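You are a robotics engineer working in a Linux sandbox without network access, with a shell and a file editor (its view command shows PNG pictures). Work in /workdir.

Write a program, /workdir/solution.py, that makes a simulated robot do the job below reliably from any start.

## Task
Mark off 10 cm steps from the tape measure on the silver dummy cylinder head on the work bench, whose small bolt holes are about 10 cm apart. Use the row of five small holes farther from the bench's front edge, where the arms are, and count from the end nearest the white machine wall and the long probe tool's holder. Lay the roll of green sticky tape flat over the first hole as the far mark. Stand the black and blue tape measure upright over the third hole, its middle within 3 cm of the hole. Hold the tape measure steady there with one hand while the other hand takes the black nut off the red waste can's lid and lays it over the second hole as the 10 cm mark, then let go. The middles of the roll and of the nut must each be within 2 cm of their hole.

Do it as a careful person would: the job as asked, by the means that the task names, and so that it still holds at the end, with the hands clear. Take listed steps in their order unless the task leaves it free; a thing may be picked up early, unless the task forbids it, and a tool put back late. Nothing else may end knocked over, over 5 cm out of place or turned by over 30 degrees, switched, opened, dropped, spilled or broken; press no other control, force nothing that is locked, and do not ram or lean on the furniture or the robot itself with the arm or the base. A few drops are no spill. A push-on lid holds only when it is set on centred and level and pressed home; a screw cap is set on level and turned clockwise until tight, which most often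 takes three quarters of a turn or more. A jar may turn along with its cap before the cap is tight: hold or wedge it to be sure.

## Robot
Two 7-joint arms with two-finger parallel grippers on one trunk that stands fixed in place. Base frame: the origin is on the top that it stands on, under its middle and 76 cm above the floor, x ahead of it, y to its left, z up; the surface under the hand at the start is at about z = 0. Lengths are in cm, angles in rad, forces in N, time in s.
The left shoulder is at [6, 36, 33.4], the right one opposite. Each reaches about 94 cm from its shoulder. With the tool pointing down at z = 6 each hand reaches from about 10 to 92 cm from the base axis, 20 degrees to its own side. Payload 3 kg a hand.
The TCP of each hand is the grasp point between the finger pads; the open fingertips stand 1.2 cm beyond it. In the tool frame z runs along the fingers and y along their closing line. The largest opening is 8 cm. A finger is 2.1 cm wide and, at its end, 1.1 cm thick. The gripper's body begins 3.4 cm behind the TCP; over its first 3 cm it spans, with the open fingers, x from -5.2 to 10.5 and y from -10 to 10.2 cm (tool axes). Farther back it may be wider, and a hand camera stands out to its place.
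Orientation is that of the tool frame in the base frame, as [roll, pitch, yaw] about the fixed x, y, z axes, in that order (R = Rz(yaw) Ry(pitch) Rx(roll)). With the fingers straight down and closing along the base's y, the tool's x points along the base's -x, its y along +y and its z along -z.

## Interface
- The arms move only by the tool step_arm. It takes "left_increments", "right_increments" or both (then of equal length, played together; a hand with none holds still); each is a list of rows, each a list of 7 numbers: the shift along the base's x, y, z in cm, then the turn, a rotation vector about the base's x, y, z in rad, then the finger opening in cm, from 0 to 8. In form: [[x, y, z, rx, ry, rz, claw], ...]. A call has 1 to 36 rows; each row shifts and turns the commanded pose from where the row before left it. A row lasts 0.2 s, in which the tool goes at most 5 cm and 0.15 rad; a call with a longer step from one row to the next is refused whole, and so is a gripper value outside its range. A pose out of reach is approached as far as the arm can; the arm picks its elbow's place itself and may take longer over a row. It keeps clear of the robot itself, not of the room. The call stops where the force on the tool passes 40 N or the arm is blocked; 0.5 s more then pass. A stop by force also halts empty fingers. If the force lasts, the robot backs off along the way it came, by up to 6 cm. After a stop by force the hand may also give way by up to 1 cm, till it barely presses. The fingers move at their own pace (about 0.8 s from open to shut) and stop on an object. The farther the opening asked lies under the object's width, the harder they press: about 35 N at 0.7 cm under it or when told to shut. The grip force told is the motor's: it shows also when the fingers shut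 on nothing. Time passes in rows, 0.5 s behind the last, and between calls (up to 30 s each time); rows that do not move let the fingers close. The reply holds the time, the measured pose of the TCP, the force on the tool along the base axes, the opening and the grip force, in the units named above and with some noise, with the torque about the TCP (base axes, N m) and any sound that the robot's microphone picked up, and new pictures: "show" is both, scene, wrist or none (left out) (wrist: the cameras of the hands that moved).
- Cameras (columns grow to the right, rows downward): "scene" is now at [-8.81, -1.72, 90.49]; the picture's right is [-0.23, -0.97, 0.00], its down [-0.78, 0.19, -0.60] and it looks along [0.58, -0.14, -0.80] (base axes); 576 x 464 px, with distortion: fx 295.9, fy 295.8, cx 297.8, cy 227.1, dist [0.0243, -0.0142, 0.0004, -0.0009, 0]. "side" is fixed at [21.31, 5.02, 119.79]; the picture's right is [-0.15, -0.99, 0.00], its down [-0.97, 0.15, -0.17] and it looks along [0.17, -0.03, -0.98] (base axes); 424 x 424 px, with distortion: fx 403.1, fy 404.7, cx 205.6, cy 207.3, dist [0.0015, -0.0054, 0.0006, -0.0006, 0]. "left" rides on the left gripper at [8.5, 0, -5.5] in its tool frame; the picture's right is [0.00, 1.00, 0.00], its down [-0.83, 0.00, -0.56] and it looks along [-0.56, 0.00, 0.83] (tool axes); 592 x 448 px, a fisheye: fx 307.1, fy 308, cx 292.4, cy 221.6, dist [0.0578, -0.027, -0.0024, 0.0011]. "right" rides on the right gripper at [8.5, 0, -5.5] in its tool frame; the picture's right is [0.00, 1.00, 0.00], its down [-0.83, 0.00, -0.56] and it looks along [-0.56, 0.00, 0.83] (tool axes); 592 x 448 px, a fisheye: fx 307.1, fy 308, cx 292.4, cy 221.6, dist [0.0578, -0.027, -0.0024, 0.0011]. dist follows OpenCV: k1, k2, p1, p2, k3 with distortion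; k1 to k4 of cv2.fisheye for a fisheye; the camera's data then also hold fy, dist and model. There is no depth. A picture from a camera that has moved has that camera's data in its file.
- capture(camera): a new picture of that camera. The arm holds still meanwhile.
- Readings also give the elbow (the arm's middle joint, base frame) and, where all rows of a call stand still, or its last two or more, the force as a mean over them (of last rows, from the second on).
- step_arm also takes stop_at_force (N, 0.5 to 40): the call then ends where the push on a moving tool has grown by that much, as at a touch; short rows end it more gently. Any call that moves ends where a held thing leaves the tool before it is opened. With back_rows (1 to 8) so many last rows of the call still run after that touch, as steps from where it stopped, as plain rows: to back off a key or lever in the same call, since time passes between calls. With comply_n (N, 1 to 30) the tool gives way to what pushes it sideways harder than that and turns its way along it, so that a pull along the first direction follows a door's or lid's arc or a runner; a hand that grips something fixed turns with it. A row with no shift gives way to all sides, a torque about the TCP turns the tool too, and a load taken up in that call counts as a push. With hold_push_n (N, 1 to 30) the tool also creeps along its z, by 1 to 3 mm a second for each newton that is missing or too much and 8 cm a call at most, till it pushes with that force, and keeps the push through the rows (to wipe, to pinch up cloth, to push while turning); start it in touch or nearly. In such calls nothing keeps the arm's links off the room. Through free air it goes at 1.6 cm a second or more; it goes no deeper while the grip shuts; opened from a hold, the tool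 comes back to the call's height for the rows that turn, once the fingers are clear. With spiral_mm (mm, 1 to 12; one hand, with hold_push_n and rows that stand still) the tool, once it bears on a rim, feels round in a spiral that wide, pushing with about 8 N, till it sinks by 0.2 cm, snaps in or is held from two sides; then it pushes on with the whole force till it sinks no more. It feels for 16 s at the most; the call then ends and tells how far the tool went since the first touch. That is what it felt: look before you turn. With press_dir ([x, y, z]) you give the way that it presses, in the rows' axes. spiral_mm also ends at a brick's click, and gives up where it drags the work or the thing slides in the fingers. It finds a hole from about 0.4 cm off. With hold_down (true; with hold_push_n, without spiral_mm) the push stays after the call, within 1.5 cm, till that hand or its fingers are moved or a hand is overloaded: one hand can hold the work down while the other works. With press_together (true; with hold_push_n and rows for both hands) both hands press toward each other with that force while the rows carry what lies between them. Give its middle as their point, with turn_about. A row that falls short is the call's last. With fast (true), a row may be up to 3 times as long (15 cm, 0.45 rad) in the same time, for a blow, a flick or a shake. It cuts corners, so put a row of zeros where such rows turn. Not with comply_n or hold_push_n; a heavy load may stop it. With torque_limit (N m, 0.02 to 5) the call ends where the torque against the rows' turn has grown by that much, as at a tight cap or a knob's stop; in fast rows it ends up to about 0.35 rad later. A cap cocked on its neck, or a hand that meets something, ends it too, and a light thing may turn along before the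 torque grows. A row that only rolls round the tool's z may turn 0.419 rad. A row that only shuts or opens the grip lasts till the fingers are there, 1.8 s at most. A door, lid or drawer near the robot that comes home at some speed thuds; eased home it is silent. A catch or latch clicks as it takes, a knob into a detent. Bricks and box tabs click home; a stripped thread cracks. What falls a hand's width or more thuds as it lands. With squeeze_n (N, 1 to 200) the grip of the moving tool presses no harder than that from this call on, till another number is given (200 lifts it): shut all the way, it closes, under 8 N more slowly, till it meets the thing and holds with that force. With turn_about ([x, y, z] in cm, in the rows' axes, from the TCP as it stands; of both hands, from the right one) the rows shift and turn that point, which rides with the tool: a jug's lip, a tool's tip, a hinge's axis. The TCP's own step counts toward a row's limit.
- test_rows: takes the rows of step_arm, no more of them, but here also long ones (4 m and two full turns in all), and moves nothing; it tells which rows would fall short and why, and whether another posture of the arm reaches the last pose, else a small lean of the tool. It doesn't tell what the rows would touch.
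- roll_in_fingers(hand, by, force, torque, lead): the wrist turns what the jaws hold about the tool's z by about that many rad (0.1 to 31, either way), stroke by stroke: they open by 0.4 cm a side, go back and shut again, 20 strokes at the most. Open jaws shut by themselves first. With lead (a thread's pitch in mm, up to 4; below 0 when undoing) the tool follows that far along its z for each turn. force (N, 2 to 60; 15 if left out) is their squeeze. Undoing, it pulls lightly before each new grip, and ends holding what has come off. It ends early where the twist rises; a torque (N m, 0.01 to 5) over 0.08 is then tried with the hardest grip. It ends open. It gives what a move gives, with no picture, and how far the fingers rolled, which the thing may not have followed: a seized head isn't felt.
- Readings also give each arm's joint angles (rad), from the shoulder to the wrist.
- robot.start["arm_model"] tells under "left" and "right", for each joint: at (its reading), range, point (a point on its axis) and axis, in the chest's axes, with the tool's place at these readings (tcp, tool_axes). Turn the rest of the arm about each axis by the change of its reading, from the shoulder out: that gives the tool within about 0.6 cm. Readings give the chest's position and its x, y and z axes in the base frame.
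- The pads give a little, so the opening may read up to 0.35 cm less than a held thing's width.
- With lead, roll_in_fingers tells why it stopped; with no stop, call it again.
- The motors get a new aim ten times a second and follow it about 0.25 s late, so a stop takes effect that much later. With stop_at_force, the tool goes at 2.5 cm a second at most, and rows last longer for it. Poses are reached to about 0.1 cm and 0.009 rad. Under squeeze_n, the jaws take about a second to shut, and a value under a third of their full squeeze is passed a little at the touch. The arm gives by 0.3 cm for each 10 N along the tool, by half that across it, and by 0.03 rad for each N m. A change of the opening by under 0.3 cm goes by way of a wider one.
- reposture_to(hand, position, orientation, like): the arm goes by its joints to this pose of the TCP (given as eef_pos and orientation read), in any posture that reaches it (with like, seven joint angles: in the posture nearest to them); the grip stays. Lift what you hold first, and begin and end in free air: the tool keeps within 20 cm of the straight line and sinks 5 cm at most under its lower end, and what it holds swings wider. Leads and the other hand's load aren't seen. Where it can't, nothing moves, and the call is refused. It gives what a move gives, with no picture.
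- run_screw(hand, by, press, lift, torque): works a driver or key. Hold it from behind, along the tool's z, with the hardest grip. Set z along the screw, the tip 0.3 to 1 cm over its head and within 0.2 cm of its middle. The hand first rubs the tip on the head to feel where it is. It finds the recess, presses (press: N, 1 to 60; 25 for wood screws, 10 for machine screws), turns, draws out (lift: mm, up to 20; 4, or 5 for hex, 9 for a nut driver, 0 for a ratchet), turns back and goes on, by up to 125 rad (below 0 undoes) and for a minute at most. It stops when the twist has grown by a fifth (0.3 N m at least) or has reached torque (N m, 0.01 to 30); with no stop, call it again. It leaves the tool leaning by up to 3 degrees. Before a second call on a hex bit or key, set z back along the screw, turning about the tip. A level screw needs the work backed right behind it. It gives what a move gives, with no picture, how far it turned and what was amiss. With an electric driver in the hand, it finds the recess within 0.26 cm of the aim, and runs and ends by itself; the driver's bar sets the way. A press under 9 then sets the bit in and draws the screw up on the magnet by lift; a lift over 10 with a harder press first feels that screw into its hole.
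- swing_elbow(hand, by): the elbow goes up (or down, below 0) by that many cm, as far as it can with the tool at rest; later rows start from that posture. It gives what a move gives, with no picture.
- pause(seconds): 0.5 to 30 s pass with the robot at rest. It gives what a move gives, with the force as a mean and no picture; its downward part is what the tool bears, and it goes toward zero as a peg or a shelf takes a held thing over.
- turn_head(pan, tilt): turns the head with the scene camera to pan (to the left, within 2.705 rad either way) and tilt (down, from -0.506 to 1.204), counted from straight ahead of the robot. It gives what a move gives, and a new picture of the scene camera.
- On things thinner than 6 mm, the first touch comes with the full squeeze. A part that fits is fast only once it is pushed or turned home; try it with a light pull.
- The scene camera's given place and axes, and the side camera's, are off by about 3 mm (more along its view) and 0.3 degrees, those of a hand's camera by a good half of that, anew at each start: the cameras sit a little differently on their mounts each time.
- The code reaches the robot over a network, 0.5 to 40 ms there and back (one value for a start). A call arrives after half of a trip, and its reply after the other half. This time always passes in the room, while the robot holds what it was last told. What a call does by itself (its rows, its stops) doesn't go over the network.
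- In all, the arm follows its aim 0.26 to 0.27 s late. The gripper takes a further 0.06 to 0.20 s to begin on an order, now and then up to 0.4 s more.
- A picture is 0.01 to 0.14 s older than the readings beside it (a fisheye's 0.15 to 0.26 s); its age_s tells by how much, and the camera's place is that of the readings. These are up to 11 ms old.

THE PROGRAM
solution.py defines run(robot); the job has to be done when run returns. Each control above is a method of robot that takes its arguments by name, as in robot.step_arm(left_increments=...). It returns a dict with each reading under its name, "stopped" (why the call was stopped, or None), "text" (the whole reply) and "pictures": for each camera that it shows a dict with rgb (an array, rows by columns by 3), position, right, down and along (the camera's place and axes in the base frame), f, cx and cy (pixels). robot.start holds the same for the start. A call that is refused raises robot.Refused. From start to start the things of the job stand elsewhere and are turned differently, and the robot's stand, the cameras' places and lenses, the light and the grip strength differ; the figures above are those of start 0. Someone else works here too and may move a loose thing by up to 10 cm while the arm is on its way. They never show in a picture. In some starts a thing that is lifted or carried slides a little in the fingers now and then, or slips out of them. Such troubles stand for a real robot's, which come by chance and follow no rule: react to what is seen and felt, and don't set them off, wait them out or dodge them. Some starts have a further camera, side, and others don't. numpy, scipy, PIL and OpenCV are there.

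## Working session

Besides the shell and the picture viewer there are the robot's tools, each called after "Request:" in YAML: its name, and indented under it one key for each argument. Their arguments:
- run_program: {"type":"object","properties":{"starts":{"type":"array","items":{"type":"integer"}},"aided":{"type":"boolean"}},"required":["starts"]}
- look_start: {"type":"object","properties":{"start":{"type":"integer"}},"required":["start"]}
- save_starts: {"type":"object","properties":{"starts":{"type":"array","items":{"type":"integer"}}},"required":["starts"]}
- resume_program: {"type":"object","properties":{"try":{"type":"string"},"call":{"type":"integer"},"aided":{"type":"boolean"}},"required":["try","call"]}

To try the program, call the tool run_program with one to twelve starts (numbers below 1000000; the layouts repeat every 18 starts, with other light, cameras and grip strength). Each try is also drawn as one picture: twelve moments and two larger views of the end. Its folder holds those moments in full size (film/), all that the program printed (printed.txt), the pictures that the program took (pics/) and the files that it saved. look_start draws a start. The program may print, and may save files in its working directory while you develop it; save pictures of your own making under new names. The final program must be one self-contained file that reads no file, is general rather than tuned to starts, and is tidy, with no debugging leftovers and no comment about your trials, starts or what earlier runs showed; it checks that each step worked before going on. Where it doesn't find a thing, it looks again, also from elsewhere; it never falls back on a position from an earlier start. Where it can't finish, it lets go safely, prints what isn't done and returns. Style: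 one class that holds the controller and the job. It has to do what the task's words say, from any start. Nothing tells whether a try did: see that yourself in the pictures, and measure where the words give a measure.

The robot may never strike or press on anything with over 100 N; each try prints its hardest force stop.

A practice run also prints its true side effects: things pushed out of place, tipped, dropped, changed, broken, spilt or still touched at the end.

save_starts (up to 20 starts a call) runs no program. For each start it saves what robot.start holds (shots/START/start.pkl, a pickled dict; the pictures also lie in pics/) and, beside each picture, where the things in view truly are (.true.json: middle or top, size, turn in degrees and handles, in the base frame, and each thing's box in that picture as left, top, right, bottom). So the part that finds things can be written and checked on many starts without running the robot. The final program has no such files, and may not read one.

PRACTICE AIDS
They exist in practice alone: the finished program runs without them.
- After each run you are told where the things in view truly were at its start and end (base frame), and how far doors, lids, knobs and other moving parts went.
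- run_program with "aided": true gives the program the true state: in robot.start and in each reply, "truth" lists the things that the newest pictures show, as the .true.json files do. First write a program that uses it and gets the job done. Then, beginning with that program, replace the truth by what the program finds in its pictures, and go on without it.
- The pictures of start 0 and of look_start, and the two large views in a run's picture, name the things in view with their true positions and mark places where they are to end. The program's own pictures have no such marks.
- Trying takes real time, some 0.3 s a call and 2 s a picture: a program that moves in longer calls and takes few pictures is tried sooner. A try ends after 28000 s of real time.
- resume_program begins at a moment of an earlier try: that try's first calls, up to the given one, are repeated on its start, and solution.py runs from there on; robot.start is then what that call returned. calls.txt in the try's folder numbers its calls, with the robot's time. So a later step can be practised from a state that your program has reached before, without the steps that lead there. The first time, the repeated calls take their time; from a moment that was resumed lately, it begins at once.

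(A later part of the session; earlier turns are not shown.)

```bash
cd /workdir && cat src/a_head.py src/b_look.py
```

```text
"""Marks off 10 cm steps on the dummy cylinder head with the roll, the tape measure and the nut.

Lengths are in cm. A hand's pose is [x, y, z, yaw, lean, side], angles in degrees: with all three
at 0 the fingers point down and the hand's camera is on the robot's side; lean lowers the camera
and side tips the line on which the fingers close. A thing's place is its middle and its axes.
"""
from collections import namedtuple
from contextlib import suppress
from functools import reduce

import cv2
import numpy as np
from scipy.spatial import ConvexHull
from scipy.spatial.distance import cdist
from scipy.spatial.transform import Rotation

HANDS = ("left", "right")
ROLL, TAPE, NUT = "roll", "tape measure", "nut"
HEAD, CAN, POT, SPONGE = "cylinder head", "waste can", "oil pot", "sponge"
DARK, BROWN, GREEN, BLUE, RED, CASE = range(6)
# The marks in the order of the task: the hole of each, and how far from it its middle may end.
HOLE_OF = {ROLL: 0, TAPE: 2, NUT: 1}
TOLERANCE = {ROLL: 2.0, TAPE: 3.0, NUT: 2.0}
TRIES, MOST_LOOKS, MOST_STEPS = 6, 16, 40
HOVER, LIFT = 9.0, 2.5

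# The head: height of its plate, step of its holes, distance between its two rows, radii.
PLATE_Z, PITCH, ROW_GAP, BORE_R, HOLE_R = 11.4, 9.55, 9.5, 2.6, 0.63
# The waste can. Its lid is a dish with a flat floor.
CAN_R, LID_R, RIM_Z, DISH_Z, DISH_R, DISH_SLOPE = 8.3, 8.6, 28.9, 26.0, 2.5, 0.57
# Half sizes of the things along their own axes, z being up when they lie or stand as asked.
HALF = {ROLL: np.array([3.1, 3.1, 0.95]), TAPE: np.array([3.55, 1.6, 3.3]),
        NUT: np.array([0.92, 0.8, 0.4]), HEAD: np.array([0.0, 0.0, PLATE_Z]),
        CAN: np.array([CAN_R, CAN_R, 14.0]), POT: np.array([4.0, 4.0, 3.0]),
        SPONGE: np.array([5.0, 3.7, 1.6])}

# What stands round the head, as boxes from its first hole: ahead (from, to), left (from, to), top.
WALL_AHEAD, WALL_LEFT = 25.2, 7.7
FURNITURE = np.array([
    (-14.7, 5.0, -44.0, 2.2, PLATE_Z),            # the head
    (-16.0, 6.3, -45.0, 4.0, 4.5),                # its base
    (5.0, 7.0, -6.6, 3.1, 12.7),                  # its clamps
    (-16.6, -14.7, -6.6, 3.1, 12.7),
    (5.0, 7.0, -39.0, -32.0, 12.7),
    (-16.6, -14.7, -39.0, -32.0, 12.7),
    (-20.5, -10.8, 5.9, 54.0, 14.0),              # the probe tool's holder
    (-18.3, -12.8, 7.7, 52.4, 23.2),              # the probe tool, with its hoses
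    (-17.8, -11.8, 10.4, 27.0, 26.5),
    (-17.8, -11.8, 27.0, 47.5, 29.3),
    (WALL_AHEAD, 90.0, WALL_LEFT, 90.0, 54.5),    # the white machine wall
    (-21.5, 90.0, 55.5, 120.0, 200.0),            # the wall on the left
    (-20.0, 10.0, -66.0, -45.0, 16.0),            # the head bolts and the control box
    (-20.0, 90.0, -120.0, -66.0, 200.0),          # the fence
    (13.0, 28.0, -66.0, -36.5, 4.2),              # the bins
    (8.0, 14.4, -42.0, 5.5, 1.7),                 # the setting bar
])

# The hand in its tool frame: boxes (low corner, high corner, rounding) and balls (x, y, z, radius).
TIP, PAD, THROAT = 1.2, 0.5, 3.3
CAMERA = np.array([8.5, 0.0, -5.5])
HAND_BOXES = (((-2.2, -10.2, -5.8), (2.2, 10.2, -3.4), 1.2),
              ((-2.2, -10.2, -12.0), (2.2, 10.2, -7.0), 2.2))
HAND_FLANKS = [(x * back, y * side, z, 1.5) for x, y in ((3.7, 1.3), (3.7, 4.4), (3.3, 7.3), (1.9, 8.7))
               for back in (-1, 1) for side in (-1, 1) for z in (-5.4, -8.4)]
HAND_BALLS = ((8.8, -0.6, -6.2, 1.9), (8.8, 0.6, -6.2, 1.9), (6.2, 0, -7.5, 0.9), *HAND_FLANKS,
              (0, 0, -13.5, 4.6), (0, 0, -17, 4.6), (0, 0, -20.7, 4.8), (0, 0, -24.5, 4.6))
FINGER_TIP = ((-0.9, 0.0, -0.3), (0.9, 1.2, TIP), 0.1)
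FINGER_ROOT = ((-1.1, 0.8, -3.4), (1.1, 2.7, -1.6), 0.2)
# The forearm's balls: distance from the wrist toward the elbow, distance to the side, radius.
FOREARM = np.array([(0, 0, 5.4), (0, 4, 5.4), (0, 8, 5.4), (5, 9, 4), (10, 8.5, 4), (15, 6.5, 4.5),
                    (20, 2.5, 6), (24, 0, 6.3), (28, 0, 6.3), (32, 0, 6.3), (37, 0, 6.3)])
ARM_MARGIN = 0.7
ROOMY = 2.5
# Where each hand looks over the bench, its arm's postures there, and where it waits for the other.
REST = {"left": np.array([41.0, 16.0, 43.0, 0.0, -10.0, 0.0]),
        "right": np.array([41.0, -34.0, 42.0, 0.0, -10.0, 0.0])}
ELBOW_IN = {"left": (-0.5, -0.6, 0.77, 2.18, 0.43, 1.61, 0.11),
            "right": (-0.17, -0.55, 0.15, 2.35, 0.06, 1.51, -0.05)}
ELBOW_OUT = {"left": (0.3, -0.4, 0.15, 2.2, 0.13, 1.5, 0.42),
             "right": (0.45, -0.57, -0.33, 2.34, -0.17, 1.52, 0.21)}
ASIDE = {"left": np.array([42.0, 27.0, 55.0, 0.0, -10.0, 0.0]),
         "right": np.array([42.0, -45.0, 52.0, 0.0, -10.0, 0.0])}
DOWN = np.diag([-1.0, 1.0, -1.0])
AHEAD, LEFT, UP = np.eye(3)

Place = namedtuple("Place", "middle axes")
Choices = namedtuple("Choices", "costs poses hovers opening")
Load = namedtuple("Load", "thing place width")
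View = namedtuple("View", "position axes focal centre distortion maps")
Look = namedtuple("Look", "edges postures slack turn tip enough")
Grip = namedtuple("Grip", "lines opening leans twists slants sides tip")


class Trouble(Exception):
    """A step failed in a way that another try may mend."""


class GiveUp(Exception):
    """The job can't be finished."""


def spin(axis, angle):
    """The rotations about a unit axis by the angles, in rad."""
    cross = np.array([[0, -axis[2], axis[1]], [axis[2], 0, -axis[0]], [-axis[1], axis[0], 0]])
    angle = np.asarray(angle)[..., None, None]
    return np.eye(3) + np.sin(angle) * cross + (1 - np.cos(angle)) * (cross @ cross)


def turned(yaw):
    return spin(UP, np.radians(yaw))


def heading_of(axes):
    return np.degrees(np.arctan2(axes[1, 0], axes[0, 0]))


def usable_yaw(hand, yaw):
    """The same direction, within the full turn that suits the hand's wrist."""
    middle = 60 if hand == "right" else -60
    return (yaw - middle + 180) % 360 + middle - 180


def tool_axes(pose):
    yaw, lean, side = np.moveaxis(np.radians(pose[..., 3:]), -1, 0)
    return spin(UP, yaw) @ spin(AHEAD, side) @ spin(LEFT, -lean) @ DOWN


def pose_of(position, axes):
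    yaw, side, pitch = Rotation.from_matrix(axes @ DOWN).as_euler("ZXY", degrees=True)
    return np.array([*position, yaw, -pitch, side])


def shifted(pose, shift):
    return np.concatenate([pose[..., :3] + shift, pose[..., 3:]], axis=-1)


def backed(pose, distance):
    """The pose drawn back along the fingers."""
    return shifted(pose, -distance * tool_axes(pose)[..., 2])


def box_balls(low, high, radius):
    """Balls that line a box with rounded edges."""
    low, high = np.add(low, radius), np.subtract(high, radius)
    lines = [np.linspace(a, b, int(np.ceil((b - a) / 2.4)) + 1) for a, b in zip(low, high)]
    points = np.stack(np.meshgrid(*lines), -1).reshape(-1, 3)
    return np.c_[points, np.full(len(points), radius)]


def finger_balls(box, opening):
    one = box_balls(*box) + (0, opening / 2, 0, 0)
    return np.vstack([one, one * (1, -1, 1, 1)])


def with_radii(points, radii):
    return np.concatenate([points, np.broadcast_to(radii[:, None], (*points.shape[:-1], 1))], -1)


def carried(balls, pose):
    """Balls of the tool frame in the base frame, for one pose or many."""
    points = balls[:, :3] @ tool_axes(pose).swapaxes(-1, -2) + pose[..., None, :3]
    return with_radii(points, balls[:, 3])


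def outside(*excess):
    """Signed distance to a solid, from how far a point lies beyond each pair of its faces."""
    most = reduce(np.maximum, excess)
    return np.sqrt(sum(np.maximum(part, 0) ** 2 for part in excess)) + np.minimum(most, 0)


def apart(first, second):
    return float(np.linalg.norm(np.subtract(first[:2], second[:2])))


def combinations(*choices):
    return (column.ravel() for column in np.meshgrid(*choices))


def other_hand(hand):
    return HANDS[1 - HANDS.index(hand)]


def ring(radius, count, middle=(0.0, 0.0), first=0.0):
    angles = np.radians(first) + np.arange(count) * 2 * np.pi / count
    return middle + radius * np.c_[np.cos(angles), np.sin(angles)]


def edge_table(points, first, second, lengths, colour, gains, probe=1.0):
    """Points on edges between two faces, with the contrast in one colour that each should show.

    The gains tell how much more of the colour lies on the first face's side where only that face,
    only the second, or both are seen. With no probe to either side, the colour itself counts.
    """
    lengths = lengths / np.linalg.norm(np.cross(first, second), axis=-1)
    rest = np.broadcast_to([colour, probe, 0, *gains], (len(points), 6))
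    return np.c_[*np.broadcast_arrays(points, first, second), np.broadcast_to(lengths, len(points)), rest]


def patches(points, normals, colour, weight):
    """Points on a surface that should show the colour."""
    normals = np.broadcast_to(normals, points.shape)
    return edge_table(points, normals, np.cross(normals, (0.5, 0.7, 0.3)), weight, colour, (1, 0, 1), 0.0)


def loop(corners, height, colour, gains, pieces=1):
    """The edges round a level face that looks away from the thing's middle."""
    steps = np.roll(corners, -1, 0) - corners
    lengths = np.linalg.norm(steps, axis=1)
    sides = np.c_[steps[:, ::-1] * (1, -1), 0 * lengths] / lengths[:, None]
    return np.vstack([edge_table(np.c_[corners + share * steps, height + 0 * lengths],
                                 np.copysign(1, height) * UP, sides, lengths / pieces, colour, gains)
                      for share in (np.arange(pieces) + 0.5) / pieces])


def painted(corners, heights, colour, gain=1.0, pieces=1):
    return np.vstack([loop(corners, height, colour, (gain, 0, gain), pieces) for height in heights])


def prism(corners, half, colour, gains=(1, -1, 0), pieces=1, uprights=2):
    """The edges of an upright prism."""
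    sides = loop(corners, half, colour, gains)[:, 6:9]
    return np.vstack([loop(corners, height, colour, gains, pieces) for height in (half, -half)] + [
        edge_table(np.c_[corners, np.full(len(corners), (2 * share - 1) * half)],
                   np.roll(sides, 1, 0), sides, 2 * half / uprights, colour, (1, -1, 0))
        for share in (np.arange(uprights) + 0.5) / uprights])


def outline(corners, colour, step=1.0):
    """The edges of the convex solid round the corners, which show where they bound it."""
    hull, parts = ConvexHull(corners), []
    for face, corner in np.ndindex(hull.neighbors.shape):
        other = hull.neighbors[face, corner]
        first, second = hull.equations[[face, other], :3]
        if face < other and first @ second < 0.9999:
            start, end = corners[np.delete(hull.simplices[face], corner)]
            length = np.linalg.norm(end - start)
            points = np.linspace(start, end, 2 * int(length / step) + 3)[1::2]
            parts.append(edge_table(points, first, second, length / len(points), colour, (1, -1, 0)))
    return np.vstack(parts)


def slab(corners, half):
    return np.vstack([np.c_[corners, np.full(len(corners), height)] for height in (half, -half)])


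def placed(edges, axes, middle=(0.0, 0.0, 0.0)):
    return np.c_[edges[:, :3] @ axes.T + middle, edges[:, 3:6] @ axes.T, edges[:, 6:9] @ axes.T, edges[:, 9:]]


def colour_maps(rgb):
    """How dark, brown, green, blue and red each pixel is, in steps of about one plain contrast."""
    light = np.log(cv2.GaussianBlur(rgb.astype(np.float32), (0, 0), 0.7) + 8)
    red, green, blue = np.moveaxis(light, -1, 0)
    grey = np.ptp(light, axis=-1) < 0.25
    red, blue = (shade - np.median((shade - green)[grey]) for shade in (red, blue))
    tints = [(red - blue - 0.1) / 0.08, (green - np.maximum(red, blue) - 0.22) / 0.1,
             (blue - np.maximum(red, green) - 0.17) / 0.1, (red - green - 0.14) / 0.07]
    tints = np.clip(tints, -1.5, 1.5)
    labels = np.zeros(grey.shape, np.uint8)
    for border in cv2.findContours(np.uint8(tints[2] > 0), cv2.RETR_EXTERNAL, cv2.CHAIN_APPROX_SIMPLE)[0]:
        cv2.fillConvexPoly(labels, cv2.convexHull(border), 1)
    tints[2][(cv2.erode(labels, np.ones((3, 3))) > 0) & (tints[0] < 0.5)] = 1.5
    return np.array([-(red + green) / 0.7, *tints, cv2.morphologyEx(np.maximum(tints[0], tints[2] - 0.3), cv2.MORPH_CLOSE, np.ones((5, 5)))])


def pixels(view, points):
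    """Column and row of points given in a fisheye camera's own axes."""
    x, y, z = np.moveaxis(points, -1, 0)
    radius = np.hypot(x, y) + 1e-6
    angle = np.arctan2(radius, z)
    scale = angle * np.polyval([*view.distortion[::-1], 1], np.minimum(angle, 1.4) ** 2) / radius
    return view.focal[0] * scale * x + view.centre[0], view.focal[1] * scale * y + view.centre[1]


def match(view, edges, middles, axes, slack):
    """For each place, how well the picture shows the edges there, from -1 to 1."""
    points, first, second = edges[:, :3], edges[:, 3:6], edges[:, 6:9]
    lengths, colours, probe, gains = edges[:, 9], edges[:, 10], edges[:, 11], edges[:, 12:]
    rays = (view.position - middles)[:, None] @ axes - points
    distances = np.linalg.norm(rays, axis=-1)
    faces, others = (np.einsum("pek,ek->pe", rays, normals) / distances for normals in (first, second))
    across = faces[..., None] * second - others[..., None] * first
    size = np.linalg.norm(across, axis=-1) + 1e-6
    weights = gains[np.arange(len(edges)), (faces > 0) + 2 * (others > 0)] * lengths * size
    weights *= np.where(gains[:, 2] != 0, 1, np.clip(3 * faces, 0, 1))
    across *= (probe * np.maximum(slack, 1.1 * distances / view.focal[0]) / size)[..., None]
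    _, height, width = view.maps.shape
    shades = []
    for probes in (points - across, points + across):
        columns, rows = pixels(view, (probes @ axes.swapaxes(1, 2) + (middles - view.position)[:, None])
                               @ view.axes)
        rows = np.clip(rows, 0, height - 2) + colours * height
        shades.append(cv2.remap(view.maps.reshape(-1, width), columns.astype(np.float32),
                                rows.astype(np.float32), cv2.INTER_LINEAR, borderValue=np.nan))
    contrast = np.nan_to_num(np.tanh(shades[0] - probe * shades[1]))
    return (weights * contrast).sum(1) / (abs(weights).sum(1) + 1e-6)


def climb(merit, spread, rounds, count):
    """Finds the change with the most merit by narrowing a cloud that spans the rows of spread."""
    random, mean, shape = np.random.default_rng(0), np.zeros(len(spread)), np.eye(len(spread))
    for step in range(rounds):
        changes = random.multivariate_normal(mean, shape, count, method="eigh")
        changes[0] = mean
        best = changes[np.argsort(-merit(changes @ spread, step / (rounds - 1)))[:count // 6]]
        shape = 0.35 * shape + 0.65 * (best - mean).T @ (best - mean) / len(best)
        mean = best.mean(0)
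    return mean @ spread


def fit(view, look, place, loose):
    """Slides and turns a place till the picture shows the thing best. Returns its match and the place.

    A loose place may also come nearer to the camera or go farther, and tip if the thing can.
    """
    def changed(changes):
        return place.middle + changes[..., :3], Rotation.from_rotvec(changes[..., 3:]).as_matrix() @ place.axes

    def merit(changes, late):
        return match(view, look.edges, *changed(changes), look.slack * max(1 - 1.3 * late, 0.15))

    spread = np.diag([look.slack, look.slack, 0, 0, 0, look.turn])
    if loose:
        spread[2, :3] = 0.08 * (view.position - place.middle)
        spread[3, 3] = spread[4, 4] = look.tip
    change = climb(merit, spread, 18 if loose else 12, 120 if loose else 60)
    return match(view, look.edges, *changed(change[None]), 0.15 * look.slack)[0], Place(*changed(change))
```

```bash
cd /workdir && cat src/b_models.py src/c_robot.py
```

```text
def tape_measure_edges():
    """A round-topped brown case with a blue disc on each face and a blue button."""
    case = np.vstack([ring(3.55, 20, (0.06, -0.3))[:11], [(-3.45, -3.37), (3.6, -3.37)]])
    band = np.delete(loop(case, 0.0, BROWN, (0, 0, 0)), [2, 3], 0)
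    solid = np.vstack([slab(case, 1.41), slab(ring(2.62, 10, (-0.12, 0.12)), 1.85)])
    faces = np.vstack([outline(solid, CASE, step=1.5),
                       painted(ring(2.86, 20, (-0.12, 0.12)), (1.74, -1.74), BLUE),
                       patches(band[:, :3], band[:, 6:9], BROWN, band[:, 9] / 2)])
    button = painted(ring(1.0, 8), [3.62], BLUE, gain=2)
    return np.vstack([placed(faces, spin(AHEAD, np.pi / 2)), placed(button, spin(LEFT, np.radians(40)))])


def head_edges():
    """Four bores between two rows of five small holes, from the first hole."""
    bores = [ring(BORE_R, 16, (-ROW_GAP / 2, -PITCH * (step + 0.5))) for step in range(4)]
    holes = [ring(HOLE_R, 6, (-row, -PITCH * step)) for row in (0, ROW_GAP) for step in range(5)]
    return np.vstack([painted(circle, [0.0], DARK) for circle in bores + holes])


def rests(yaws, *tips):
    """Axes turned to each yaw, after being tipped by each rotation vector, in degrees."""
    return [turned(yaw) @ Rotation.from_rotvec(tip, degrees=True).as_matrix()
            for tip in tips or [(0, 0, 0)] for yaw in yaws]


LOOKS = {
    ROLL: Look(np.vstack([prism(ring(3.11, 24), 0.9, GREEN), painted(ring(2.12, 16), (0.9, -0.9), GREEN, -1)]),
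               rests([0]) + rests(range(0, 180, 20), (90, 0, 0)), slack=0.6, turn=0.2, tip=0.3, enough=0.55),
    TAPE: Look(tape_measure_edges(),
               rests(range(0, 360, 20), (0, 0, 0), (90, 0, 0), (-90, 0, 0)),
               slack=0.8, turn=0.2, tip=0.3, enough=0.5),
    NUT: Look(np.vstack([prism(ring(0.89, 6, first=30), 0.38, DARK, (0.6, -1, -0.6), pieces=4),
                         loop(ring(0.45, 6, first=30), 0.38, DARK, (1.3, 0, 0.5), pieces=3)]),
              rests((0, 20, 40)), slack=0.3, turn=0.3, tip=0, enough=0.5),
    HEAD: Look(head_edges(), rests(range(-12, 13, 4)), slack=1.0, turn=0.03, tip=0, enough=0.84),
    CAN: Look(np.vstack([prism(ring(CAN_R, 32), 14.0, RED, (0, -1, 0), uprights=8),
                         loop(ring(8.5, 32), 12.3, RED, (0, 0, -1)), loop(ring(8.5, 32), 14.2, BROWN, (1, 0, 0))]),
              rests([0]), slack=1.2, turn=0, tip=0, enough=0.35),
    POT: Look(np.vstack([prism(ring(4.0, 24), 3.0, DARK),
                         placed(painted(ring(3.5, 24), [0.0], DARK, -3), np.eye(3), -2.8 * UP)]),
              rests([0]), slack=0.7, turn=0, tip=0, enough=0.33),
    SPONGE: Look(prism(np.array([(4.8, -3.5), (4.8, 3.5), (-4.8, 3.5), (-4.8, -3.5)]), 1.6, GREEN, pieces=6),
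                 rests(range(0, 180, 20)), slack=0.8, turn=0.2, tip=0, enough=0.42),
}


def extent(thing, direction):
    """How far the thing reaches from its middle in a direction given in its own axes."""
    if thing == HEAD:
        return PLATE_Z
    return (direction @ LOOKS[thing].edges[:, :3].T).max(-1)


def round_lines(count, first, width, play):
    return np.c_[ring(1.0, count, first=first), np.tile((0.0, width, play, 0.0), (count, 1))]


# How each mark is handled. A line is one along which the fingers may close, in the thing's axes,
# with its width there, how far the pads may sit off its middle, and a cost. Twists and slants turn
# the fingers off that line. A side is one that may be up when the thing is set down, with a cost,
# and tip is how far off level it may then come down and still settle.
EITHER_SIDE = np.array([(0, 0, 1, 0), (0, 0, -1, 0)])
GRIPS = {
    ROLL: Grip(round_lines(36, 0, 6.1, 0.6), opening=8.0, leans=range(-45, 46, 5), twists=[0],
               slants=[0], sides=EITHER_SIDE, tip=40),
    TAPE: Grip(np.array([(0, 1, 0, 3.2, 1.8, 0), (0, -1, 0, 3.2, 1.8, 0), (1, 0, 0, 7.0, 0.4, 2),
                         (-1, 0, 0, 7.0, 0.4, 2), (0, 0, 1, 6.6, 0.6, 2), (0, 0, -1, 6.6, 0.6, 2)]),
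               opening=8.0, leans=range(-55, 56, 5), twists=[0], slants=(0, -8, 8, -16, 16),
               sides=np.array([(0, 0, 1, 0), (0, 1, 0, 6), (0, -1, 0, 6)]), tip=12),
    NUT: Grip(round_lines(6, 30, 1.55, 0.35), opening=3.0, leans=(4, 8, 16, 24, 32, -16, -24, -32),
              twists=(0, -12, 12, -24, 24), slants=[0], sides=EITHER_SIDE, tip=16),
}


def landing_leans(thing, axes):
    """From a thing's axes in the tool frame: the lean that turns each side up, and its cost."""
    sides = GRIPS[thing].sides
    x, y, z = np.moveaxis(axes @ sides[:, :3].T, -2, 0)
    leans = np.degrees(np.arctan2(-x, -z))
    return leans, np.where((abs(y) < 0.6) & (abs(leans) < 50 + GRIPS[thing].tip), sides[:, 3], np.inf)


def load_of(thing, place, pose):
    """The load that the fingers make of a thing as they close and square it between them."""
    tool, lines = tool_axes(pose), GRIPS[thing].lines
    axes = tool.T @ place.axes
    line = lines[np.argmax(lines[:, :3] @ axes[1])]
    squaring = Rotation.from_rotvec(np.cross(axes @ line[:3], LEFT)).as_matrix()
    return Load(thing, Place((place.middle - pose[:3]) @ tool * (1, 0, 1), squaring @ axes), line[3])


def has_moved(thing, before, now, leeway):
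    """Tells whether a thing is shifted or turned so far that its grip has to be chosen anew."""
    lines = GRIPS[thing].lines[:, :3]
    agreement = (lines @ before.axes.T @ now.axes @ lines.T).max(1).min()
    return (np.linalg.norm(now.middle - before.middle) > leeway * min(0.6 * HALF[thing][0], 1.0)
            or agreement < np.cos(leeway * np.radians(12)))


def parting(load):
    """The opening that sets a load free."""
    return min(8.0, load.width + min(load.width, 3.0))


class Marker:
    """The controller of both arms and the marking job."""

    def __init__(self, robot):
        self.robot = robot
        self.troubles = (Trouble, robot.Refused)
        self.state = dict(robot.start)
        self.arms = {hand: self.read_arm(robot.start, hand) for hand in HANDS}
        self.aim = {hand: self.measured(hand) for hand in HANDS}
        self.claw = {hand: 8.0 for hand in HANDS}
        self.shell = np.vstack([box_balls(*box) for box in HAND_BOXES] + [HAND_BALLS])
        self.head = None          # the first hole; x across the rows, y along them to the left
        self.can = None
        self.seen = {}            # thing: its place when last seen
        self.clues = {}           # thing: the point where it was last known to be
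        self.held = {}            # hand: its load, whose place is in the tool frame
        self.unlaid = set(HOLE_OF)
        self.steadying = False    # whether the right hand holds the tape measure steady
        self.inspected = False
        self.mover = "right"
        self.attempt = None       # the pose that the present step hangs on
        self.shunned = []         # poses that did not serve

    # ---- Moving ----

    def measured(self, hand):
        axes = Rotation.from_euler("xyz", self.state[hand + "_orientation"]).as_matrix()
        pose = pose_of(self.state[hand + "_eef_pos"], axes)
        pose[3] = usable_yaw(hand, pose[3])
        return pose

    def joints(self, hand):
        return np.array(self.state[hand + "_joint angles"], float)

    def opening(self, hand):
        return self.state[hand + "_gripper_width"]

    def rows(self, hand, poses):
        rows = []
        for before, after in zip([self.aim[hand], *poses], poses):
            turn = Rotation.from_matrix(tool_axes(after) @ tool_axes(before).T).as_rotvec()
            rows.append(np.r_[after[:3] - before[:3], turn, self.claw[hand]].tolist())
        return rows

    def play(self, hand, poses, **options):
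        """Takes the hand through the poses, one to a row. Tells why it was stopped, or None."""
        self.mover = hand
        for first in range(0, len(poses), 36):
            part = poses[first:first + 36]
            reply = self.robot.step_arm(**{hand + "_increments": self.rows(hand, part)}, **options)
            self.state.update(reply)
            self.aim[hand] = self.measured(hand) if reply["stopped"] else part[-1]
            self.check_load(hand)
            if reply["stopped"]:
                return reply["stopped"]
        return None

    def check_load(self, hand):
        if hand in self.held and self.opening(hand) < 0.5 * self.held[hand].width:
            thing = self.held.pop(hand).thing
            self.clues[thing], self.attempt = self.aim[hand][:3], None
            raise Trouble(f"the {thing} slipped out of the {hand} hand")

    def move(self, hand, *way, pace=3.5):
        """Goes smoothly through the poses, at most pace cm to a row, and comes to rest."""
        poses, start = [], self.aim[hand]
        for goal in way:
            span = max(np.linalg.norm(goal[:3] - start[:3]) / pace,
                       np.linalg.norm(goal[3:] - start[3:]) / 6.0)
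            if span > 1e-3:
                share = np.linspace(0, 1, int(1.5 * span) + 3)[1:]
                poses += [start + (goal - start) * s * s * (3 - 2 * s) for s in share]
            start = goal
        stopped = self.play(hand, poses + [start] * 2)
        if stopped:
            raise Trouble(f"the {hand} arm {stopped}")
        if np.linalg.norm(self.measured(hand)[:3] - start[:3]) > 0.8:
            self.aim[hand] = self.measured(hand)
            raise Trouble(f"the {hand} hand fell short of its goal")

    def feel(self, hand, goal, pace=0.12, force=3.0):
        """Creeps to the pose and stops at a touch. Tells whether there was one."""
        start = self.aim[hand]
        count = int(np.linalg.norm(goal[:3] - start[:3]) / pace) + 1
        poses = [start + (goal - start) * s for s in np.linspace(0, 1, count + 1)[1:]]
        return self.play(hand, poses, stop_at_force=force) is not None

    def set_claw(self, hand, opening):
        if opening != self.claw[hand]:
            self.claw[hand] = float(opening)
            self.play(hand, [self.aim[hand]] * 3)

    def travel(self, hand, goal):
        if abs(goal - self.aim[hand]).max() < 0.5:
            return
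        way = self.route(hand, goal)
        if way is None:
            raise Trouble(f"the {hand} hand has no clear way")
        self.move(hand, *way)

    def rest(self, hand, posture):
        """Takes the open hand to its place over the bench and the arm into a posture."""
        self.travel(hand, REST[hand])
        self.set_claw(hand, 8.0)
        self.state.update(self.robot.reposture_to(
            hand=hand, position=self.state[hand + "_eef_pos"],
            orientation=self.state[hand + "_orientation"], like=list(posture)))
        self.aim[hand] = self.measured(hand)

    def free_hands(self):
        return [hand for hand in HANDS
                if hand not in self.held and not (self.steadying and hand == "right")]

    # ---- Keeping clear ----

    @staticmethod
    def read_arm(start, hand):
        model, chest = start["arm_model"][hand], np.array(start["chest axes"], float)
        axes = np.array(model["axis"]) @ chest
        return {"at": np.array(model["at"]), "range": np.array(model["range"]).T,
                "points": np.array(model["point"]) @ chest + start["chest position"],
                "axes": axes / np.linalg.norm(axes, axis=1, keepdims=True),
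                "tcp": np.array(model["tcp"]) @ chest + start["chest position"],
                "tool": (np.array(model["tool_axes"]) @ chest).T}

    def chain(self, hand, joints):
        """For each posture: the points and axes of the arm's joints, and the place of its tool."""
        arm, points, axes = self.arms[hand], [], []
        turn, shift = np.tile(np.eye(3), (len(joints), 1, 1)), 0.0
        for point, axis, angle in zip(arm["points"], arm["axes"], (joints - arm["at"]).T):
            points.append(turn @ point + shift)
            axes.append(turn @ axis)
            turn = turn @ spin(axis, angle)
            shift = points[-1] - turn @ point
        return np.stack(points, 1), np.stack(axes, 1), turn @ arm["tcp"] + shift, turn @ arm["tool"]

    def follow(self, hand, joints, poses):
        """The postures for nearby poses with the least joint motion, and which are in reach."""
        wanted, (low, high) = tool_axes(poses), self.arms[hand]["range"]
        for _ in range(3):
            points, axes, tcp, tool = self.chain(hand, joints)
            error = np.c_[(poses[:, :3] - tcp) / 100, np.cross(tool, wanted, axis=1).sum(2) / 2]
            jacobian = np.concatenate([np.cross(axes, tcp[:, None] - points) / 100, axes], 2)
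            square = jacobian.swapaxes(1, 2) @ jacobian + 1e-5 * np.eye(6)
            step = jacobian @ np.linalg.solve(square, error[..., None])
            joints = np.clip(joints + step[..., 0], low + 0.02, high - 0.02)
        return joints, np.abs(error).max(1) < 1e-3

    def joint_room(self, hand, joints):
        low, high = self.arms[hand]["range"]
        return np.minimum(joints - low, high - joints).min(1)

    def hand_balls(self, hand, opening=None, tips=True):
        """The hand and what it holds, in the tool frame."""
        opening = self.claw[hand] if opening is None else opening
        if hand in self.held and tips:
            opening = self.held[hand].width
        balls = [self.shell, finger_balls(FINGER_ROOT, opening)]
        if tips:
            balls.append(finger_balls(FINGER_TIP, opening))
            if hand in self.held:
                thing, (middle, axes), _ = self.held[hand]
                load = box_balls(-HALF[thing], HALF[thing], 0.3)
                balls.append(with_radii(load[:, :3] @ axes.T + middle, load[:, 3]))
        return np.vstack(balls)

    def arm_balls(self, hand, joints):
        points, axes, tcp, tool = self.chain(hand, joints)
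        wrist, elbow = points[:, 4:5], points[:, 3:4]
        along = axes[:, 4:5] * np.sign((axes[:, 4:5] * (elbow - wrist)).sum(2, keepdims=True))
        side = axes[:, 5:6] * (1 if hand == "right" else -1)
        middles = [wrist + FOREARM[:, :1] * along + FOREARM[:, 1:2] * side,
                   elbow + np.array([[-6], [0], [6]]) * axes[:, 3:4],
                   elbow + np.array([[0.25], [0.5]]) * (points[:, 1:2] - elbow),
                   (wrist + (tcp - 20.7 * tool[..., 2])[:, None]) / 2]
        radii = np.r_[FOREARM[:, 2], [6.3] * 5, 5.2] + ARM_MARGIN
        return with_radii(np.concatenate(middles, 1), radii)

    def other_arm(self, hand):
        other = other_hand(hand)
        return np.vstack([carried(self.hand_balls(other), self.aim[other]),
                          self.arm_balls(other, self.joints(other)[None])[0]])

    def dish(self, points):
        """Height of the lid's dish under the points."""
        radius = np.linalg.norm(points[..., :2] - self.can, axis=-1)
        return np.minimum(DISH_Z + DISH_SLOPE * np.maximum(radius - DISH_R, 0), RIM_Z)

    def floor_under(self, points):
        """Height of the bench, the head's plate or the lid's dish under the points."""
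        floor = np.zeros(points.shape[:-1])
        if self.head is not None:
            u, v, _ = np.moveaxis((points - self.head.middle) @ self.head.axes, -1, 0)
            near, far, right, left, top = FURNITURE[0]
            floor = np.where((near < u) & (u < far) & (right < v) & (v < left), top, floor)
        if self.can is not None:
            over_lid = np.linalg.norm(points[..., :2] - self.can, axis=-1) < LID_R
            floor = np.where(over_lid, self.dish(points), floor)
        return floor

    def fall_risk(self, points):
        """How hard a thing that fell from each point would land, and how hard to get at it would be."""
        floor = self.floor_under(points)
        fall = points[..., 2] - floor
        cramped = np.clip(5.5 - self.room_gaps(points + (5.5 - fall)[..., None] * UP), 0, 4)
        over_bores = (floor == PLATE_Z) & ((points - self.head.middle) @ self.head.axes[:, 0] < -1)
        return 0.02 * fall + 0.1 * cramped ** 2 + 1.6 * over_bores

    def room_gaps(self, points, ignore=None):
        """The distance from each point to the bench and all on it but one thing."""
        x, y, z = np.moveaxis(points, -1, 0)
        gaps = [z]
        if self.head is not None:
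            u, v, _ = np.moveaxis((points - self.head.middle) @ self.head.axes, -1, 0)
            gaps += [outside(np.maximum(near - u, u - far), np.maximum(right - v, v - left), z - top)
                     for near, far, right, left, top in FURNITURE]
        if self.can is not None:
            u, v = x - self.can[0], y - self.can[1]
            radius = np.hypot(u, v)
            gaps.append(outside(radius - LID_R - 0.2, z - self.dish(points)))
            ears = outside(abs(u) - 3.0, abs(v) - LID_R - 2.4, abs(z - 25.5) - 3.4)
            gaps.append(np.maximum(ears, LID_R - radius))
        for thing, (middle, axes) in self.seen.items():
            if thing != ignore:
                u, v, w = np.moveaxis(abs((points - middle) @ axes), -1, 0)
                a, b, c = HALF[thing]
                gaps.append(outside(np.hypot(u, v) - a, w - c) if thing in (ROLL, POT)
                            else outside(u - a, v - b, w - c))
        return reduce(np.minimum, gaps)

    def clearance(self, balls, other, ignore=None):
        """For each set of balls, the least distance to the room and to the other arm."""
        points = balls[..., :3]
        gaps = self.room_gaps(points, ignore)
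        if other is not None:
            between = (cdist(points.reshape(-1, 3), other[:, :3]) - other[:, 3]).min(1)
            gaps = np.minimum(gaps, between.reshape(gaps.shape))
        return (gaps - balls[..., 3]).min(-1)

    def sweep(self, hand, ways, joints, balls=None, other=None, ignore=None):
        """For each way: its least gap, how cramped it is in all, and the posture at its end."""
        least, cramp = np.full(len(ways), np.inf), np.zeros(len(ways))
        joints = np.broadcast_to(joints, (len(ways), 7))
        for start, goal in zip(ways.swapaxes(0, 1), ways.swapaxes(0, 1)[1:]):
            lengths = np.linalg.norm((goal - start) / (1, 1, 1, 4, 4, 4), axis=1)
            count = int(lengths.max() / 2.5) + 1
            for step in range(count + 1):
                poses = start + (goal - start) * step / count
                joints, reached = self.follow(hand, joints, poses)
                gaps = np.where(reached, 1.0 + 20 * self.joint_room(hand, joints), -5.0)
                if balls is not None:
                    body = np.concatenate([carried(balls, poses), self.arm_balls(hand, joints)], 1)
                    gaps = np.minimum(gaps, self.clearance(body, other, ignore))
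                least = np.minimum(least, gaps)
                cost = np.maximum(ROOMY - gaps, 0) ** 2
                if hand in self.held:
                    cost += self.fall_risk(poses[:, :3])
                cramp += cost * lengths / count * (1 if 0 < step < count else 0.5)
        return least, cramp, joints

    def in_reach(self, hand, way):
        """Asks the robot whether it can take the hand along the way."""
        reply = self.robot.test_rows(**{hand + "_increments": self.rows(hand, way)})
        return "every row is in reach" in reply["text"]

    def route(self, hand, goal, balls=None, then=()):
        """A short, low way to the goal with room to spare, or None."""
        def judged(ways):
            gaps, cramp, _ = self.sweep(hand, ways, joints, balls, other)
            length = np.linalg.norm(np.diff(ways, axis=1) / (1, 1, 1, 4, 4, 4), axis=2).sum(1)
            return cramp + 50 * np.maximum(1 - gaps, 0) + 0.05 * length, gaps, cramp

        start = shifted(self.aim[hand], (hand in self.held) * LIFT * UP)
        joints, other = self.joints(hand), self.other_arm(hand)
        balls = self.hand_balls(hand) if balls is None else balls
        ways, lowest = [np.linspace(start, goal, 5)], max(start[2], goal[2])
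        for height in (lowest, lowest + 4, max(lowest + 8, 35)):
            first, last = (shifted(pose, (height - pose[2]) * UP) for pose in (start, goal))
            middle = (first + last) / 2
            ways += [np.array([start, first, np.r_[middle[:3], pose[3:]], last, goal])
                     for pose in (start, middle, goal)]
        costs, gaps, cramp = judged(np.array(ways))
        best = costs.argmin()
        way, gap = ways[best], gaps[best]
        if cramp[best] > 3 or gap < 1.2:
            nudges = np.zeros((12, 5, 6))
            nudges[:, 1:4, :4] = np.eye(12).reshape(12, 3, 4) * (5, 5, 5, 15)
            bend = climb(lambda bends, _: -judged(way + bends.reshape(-1, 5, 6))[0],
                         nudges.reshape(12, -1), rounds=12, count=48)
            ways = np.array([way, way + bend.reshape(5, 6)])
            costs, gaps, _ = judged(ways)
            way, gap = ways[costs.argmin()], gaps[costs.argmin()]
        now = self.sweep(hand, np.array([[start, start]]), joints, balls, other)[0][0]
        if gap > min(0.3, now - 0.15) and self.in_reach(hand, [*way, *then]):
            return way
        return None

    def rate(self, hand, thing, choices, start, joints, other):
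        """The best choice that leaves room for the arm: its cost, its index and a posture near it."""
        costs, poses, hovers, opening = choices
        for pose in self.shunned:
            costs = costs + 2.0 * (np.linalg.norm((poses - pose) / (3, 3, 3, 25, 15, 15), axis=1) < 1)
        body, tips = self.hand_balls(hand, opening, tips=False), finger_balls(FINGER_TIP, opening)
        best = (np.inf, None, None)
        for part in np.array_split(np.argsort(costs), len(costs) // 120 + 1):
            part = part[costs[part] < best[0] - 0.1]
            if not len(part):
                break
            tip_gaps = self.clearance(carried(tips, shifted(poses[part], 0.6 * UP)), other, thing)
            gaps = self.clearance(carried(body, poses[part]), other, thing)
            least = costs[part] + 2 * np.maximum(0.6 - tip_gaps, 0)
            hopeful = (tip_gaps > 0.2) & (least + self.tightness(gaps) < best[0] - 0.1)
            part, least = part[hopeful], least[hopeful]
            if len(part):
                ways = np.stack(np.broadcast_arrays(start, hovers[part]), 1)
                reach, _, postures = self.sweep(hand, ways, joints)
                ways = np.stack([hovers[part], poses[part], backed(poses[part], HOVER)], 1)
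                gaps, _, postures = self.sweep(hand, ways, postures, body, other, thing)
                rates = least + self.tightness(np.minimum(gaps, reach))
                if rates.min() < best[0]:
                    best = (rates.min(), part[rates.argmin()], postures[rates.argmin()])
        return best

    @staticmethod
    def tightness(gaps):
        return np.where(gaps > 0.1, 1.5 * np.maximum(1 - gaps, 0) + 0.5 * np.maximum(ROOMY - gaps, 0), np.inf)

    def choose(self, hand, thing, choices):
        """The best pose at the thing that the hand can get to, and the way to hover over it."""
        for _ in range(3):
            _, index, _ = self.rate(hand, thing, choices, self.aim[hand], self.joints(hand),
                                    self.other_arm(hand))
            if index is None:
                break
            self.attempt = pose = choices.poses[index]
            way = self.route(hand, choices.hovers[index], self.hand_balls(hand, choices.opening), [pose])
            if way is not None:
                return pose, way
            self.shunned.append(pose)
        raise Trouble(f"the {hand} hand has no room at the {thing}")
```

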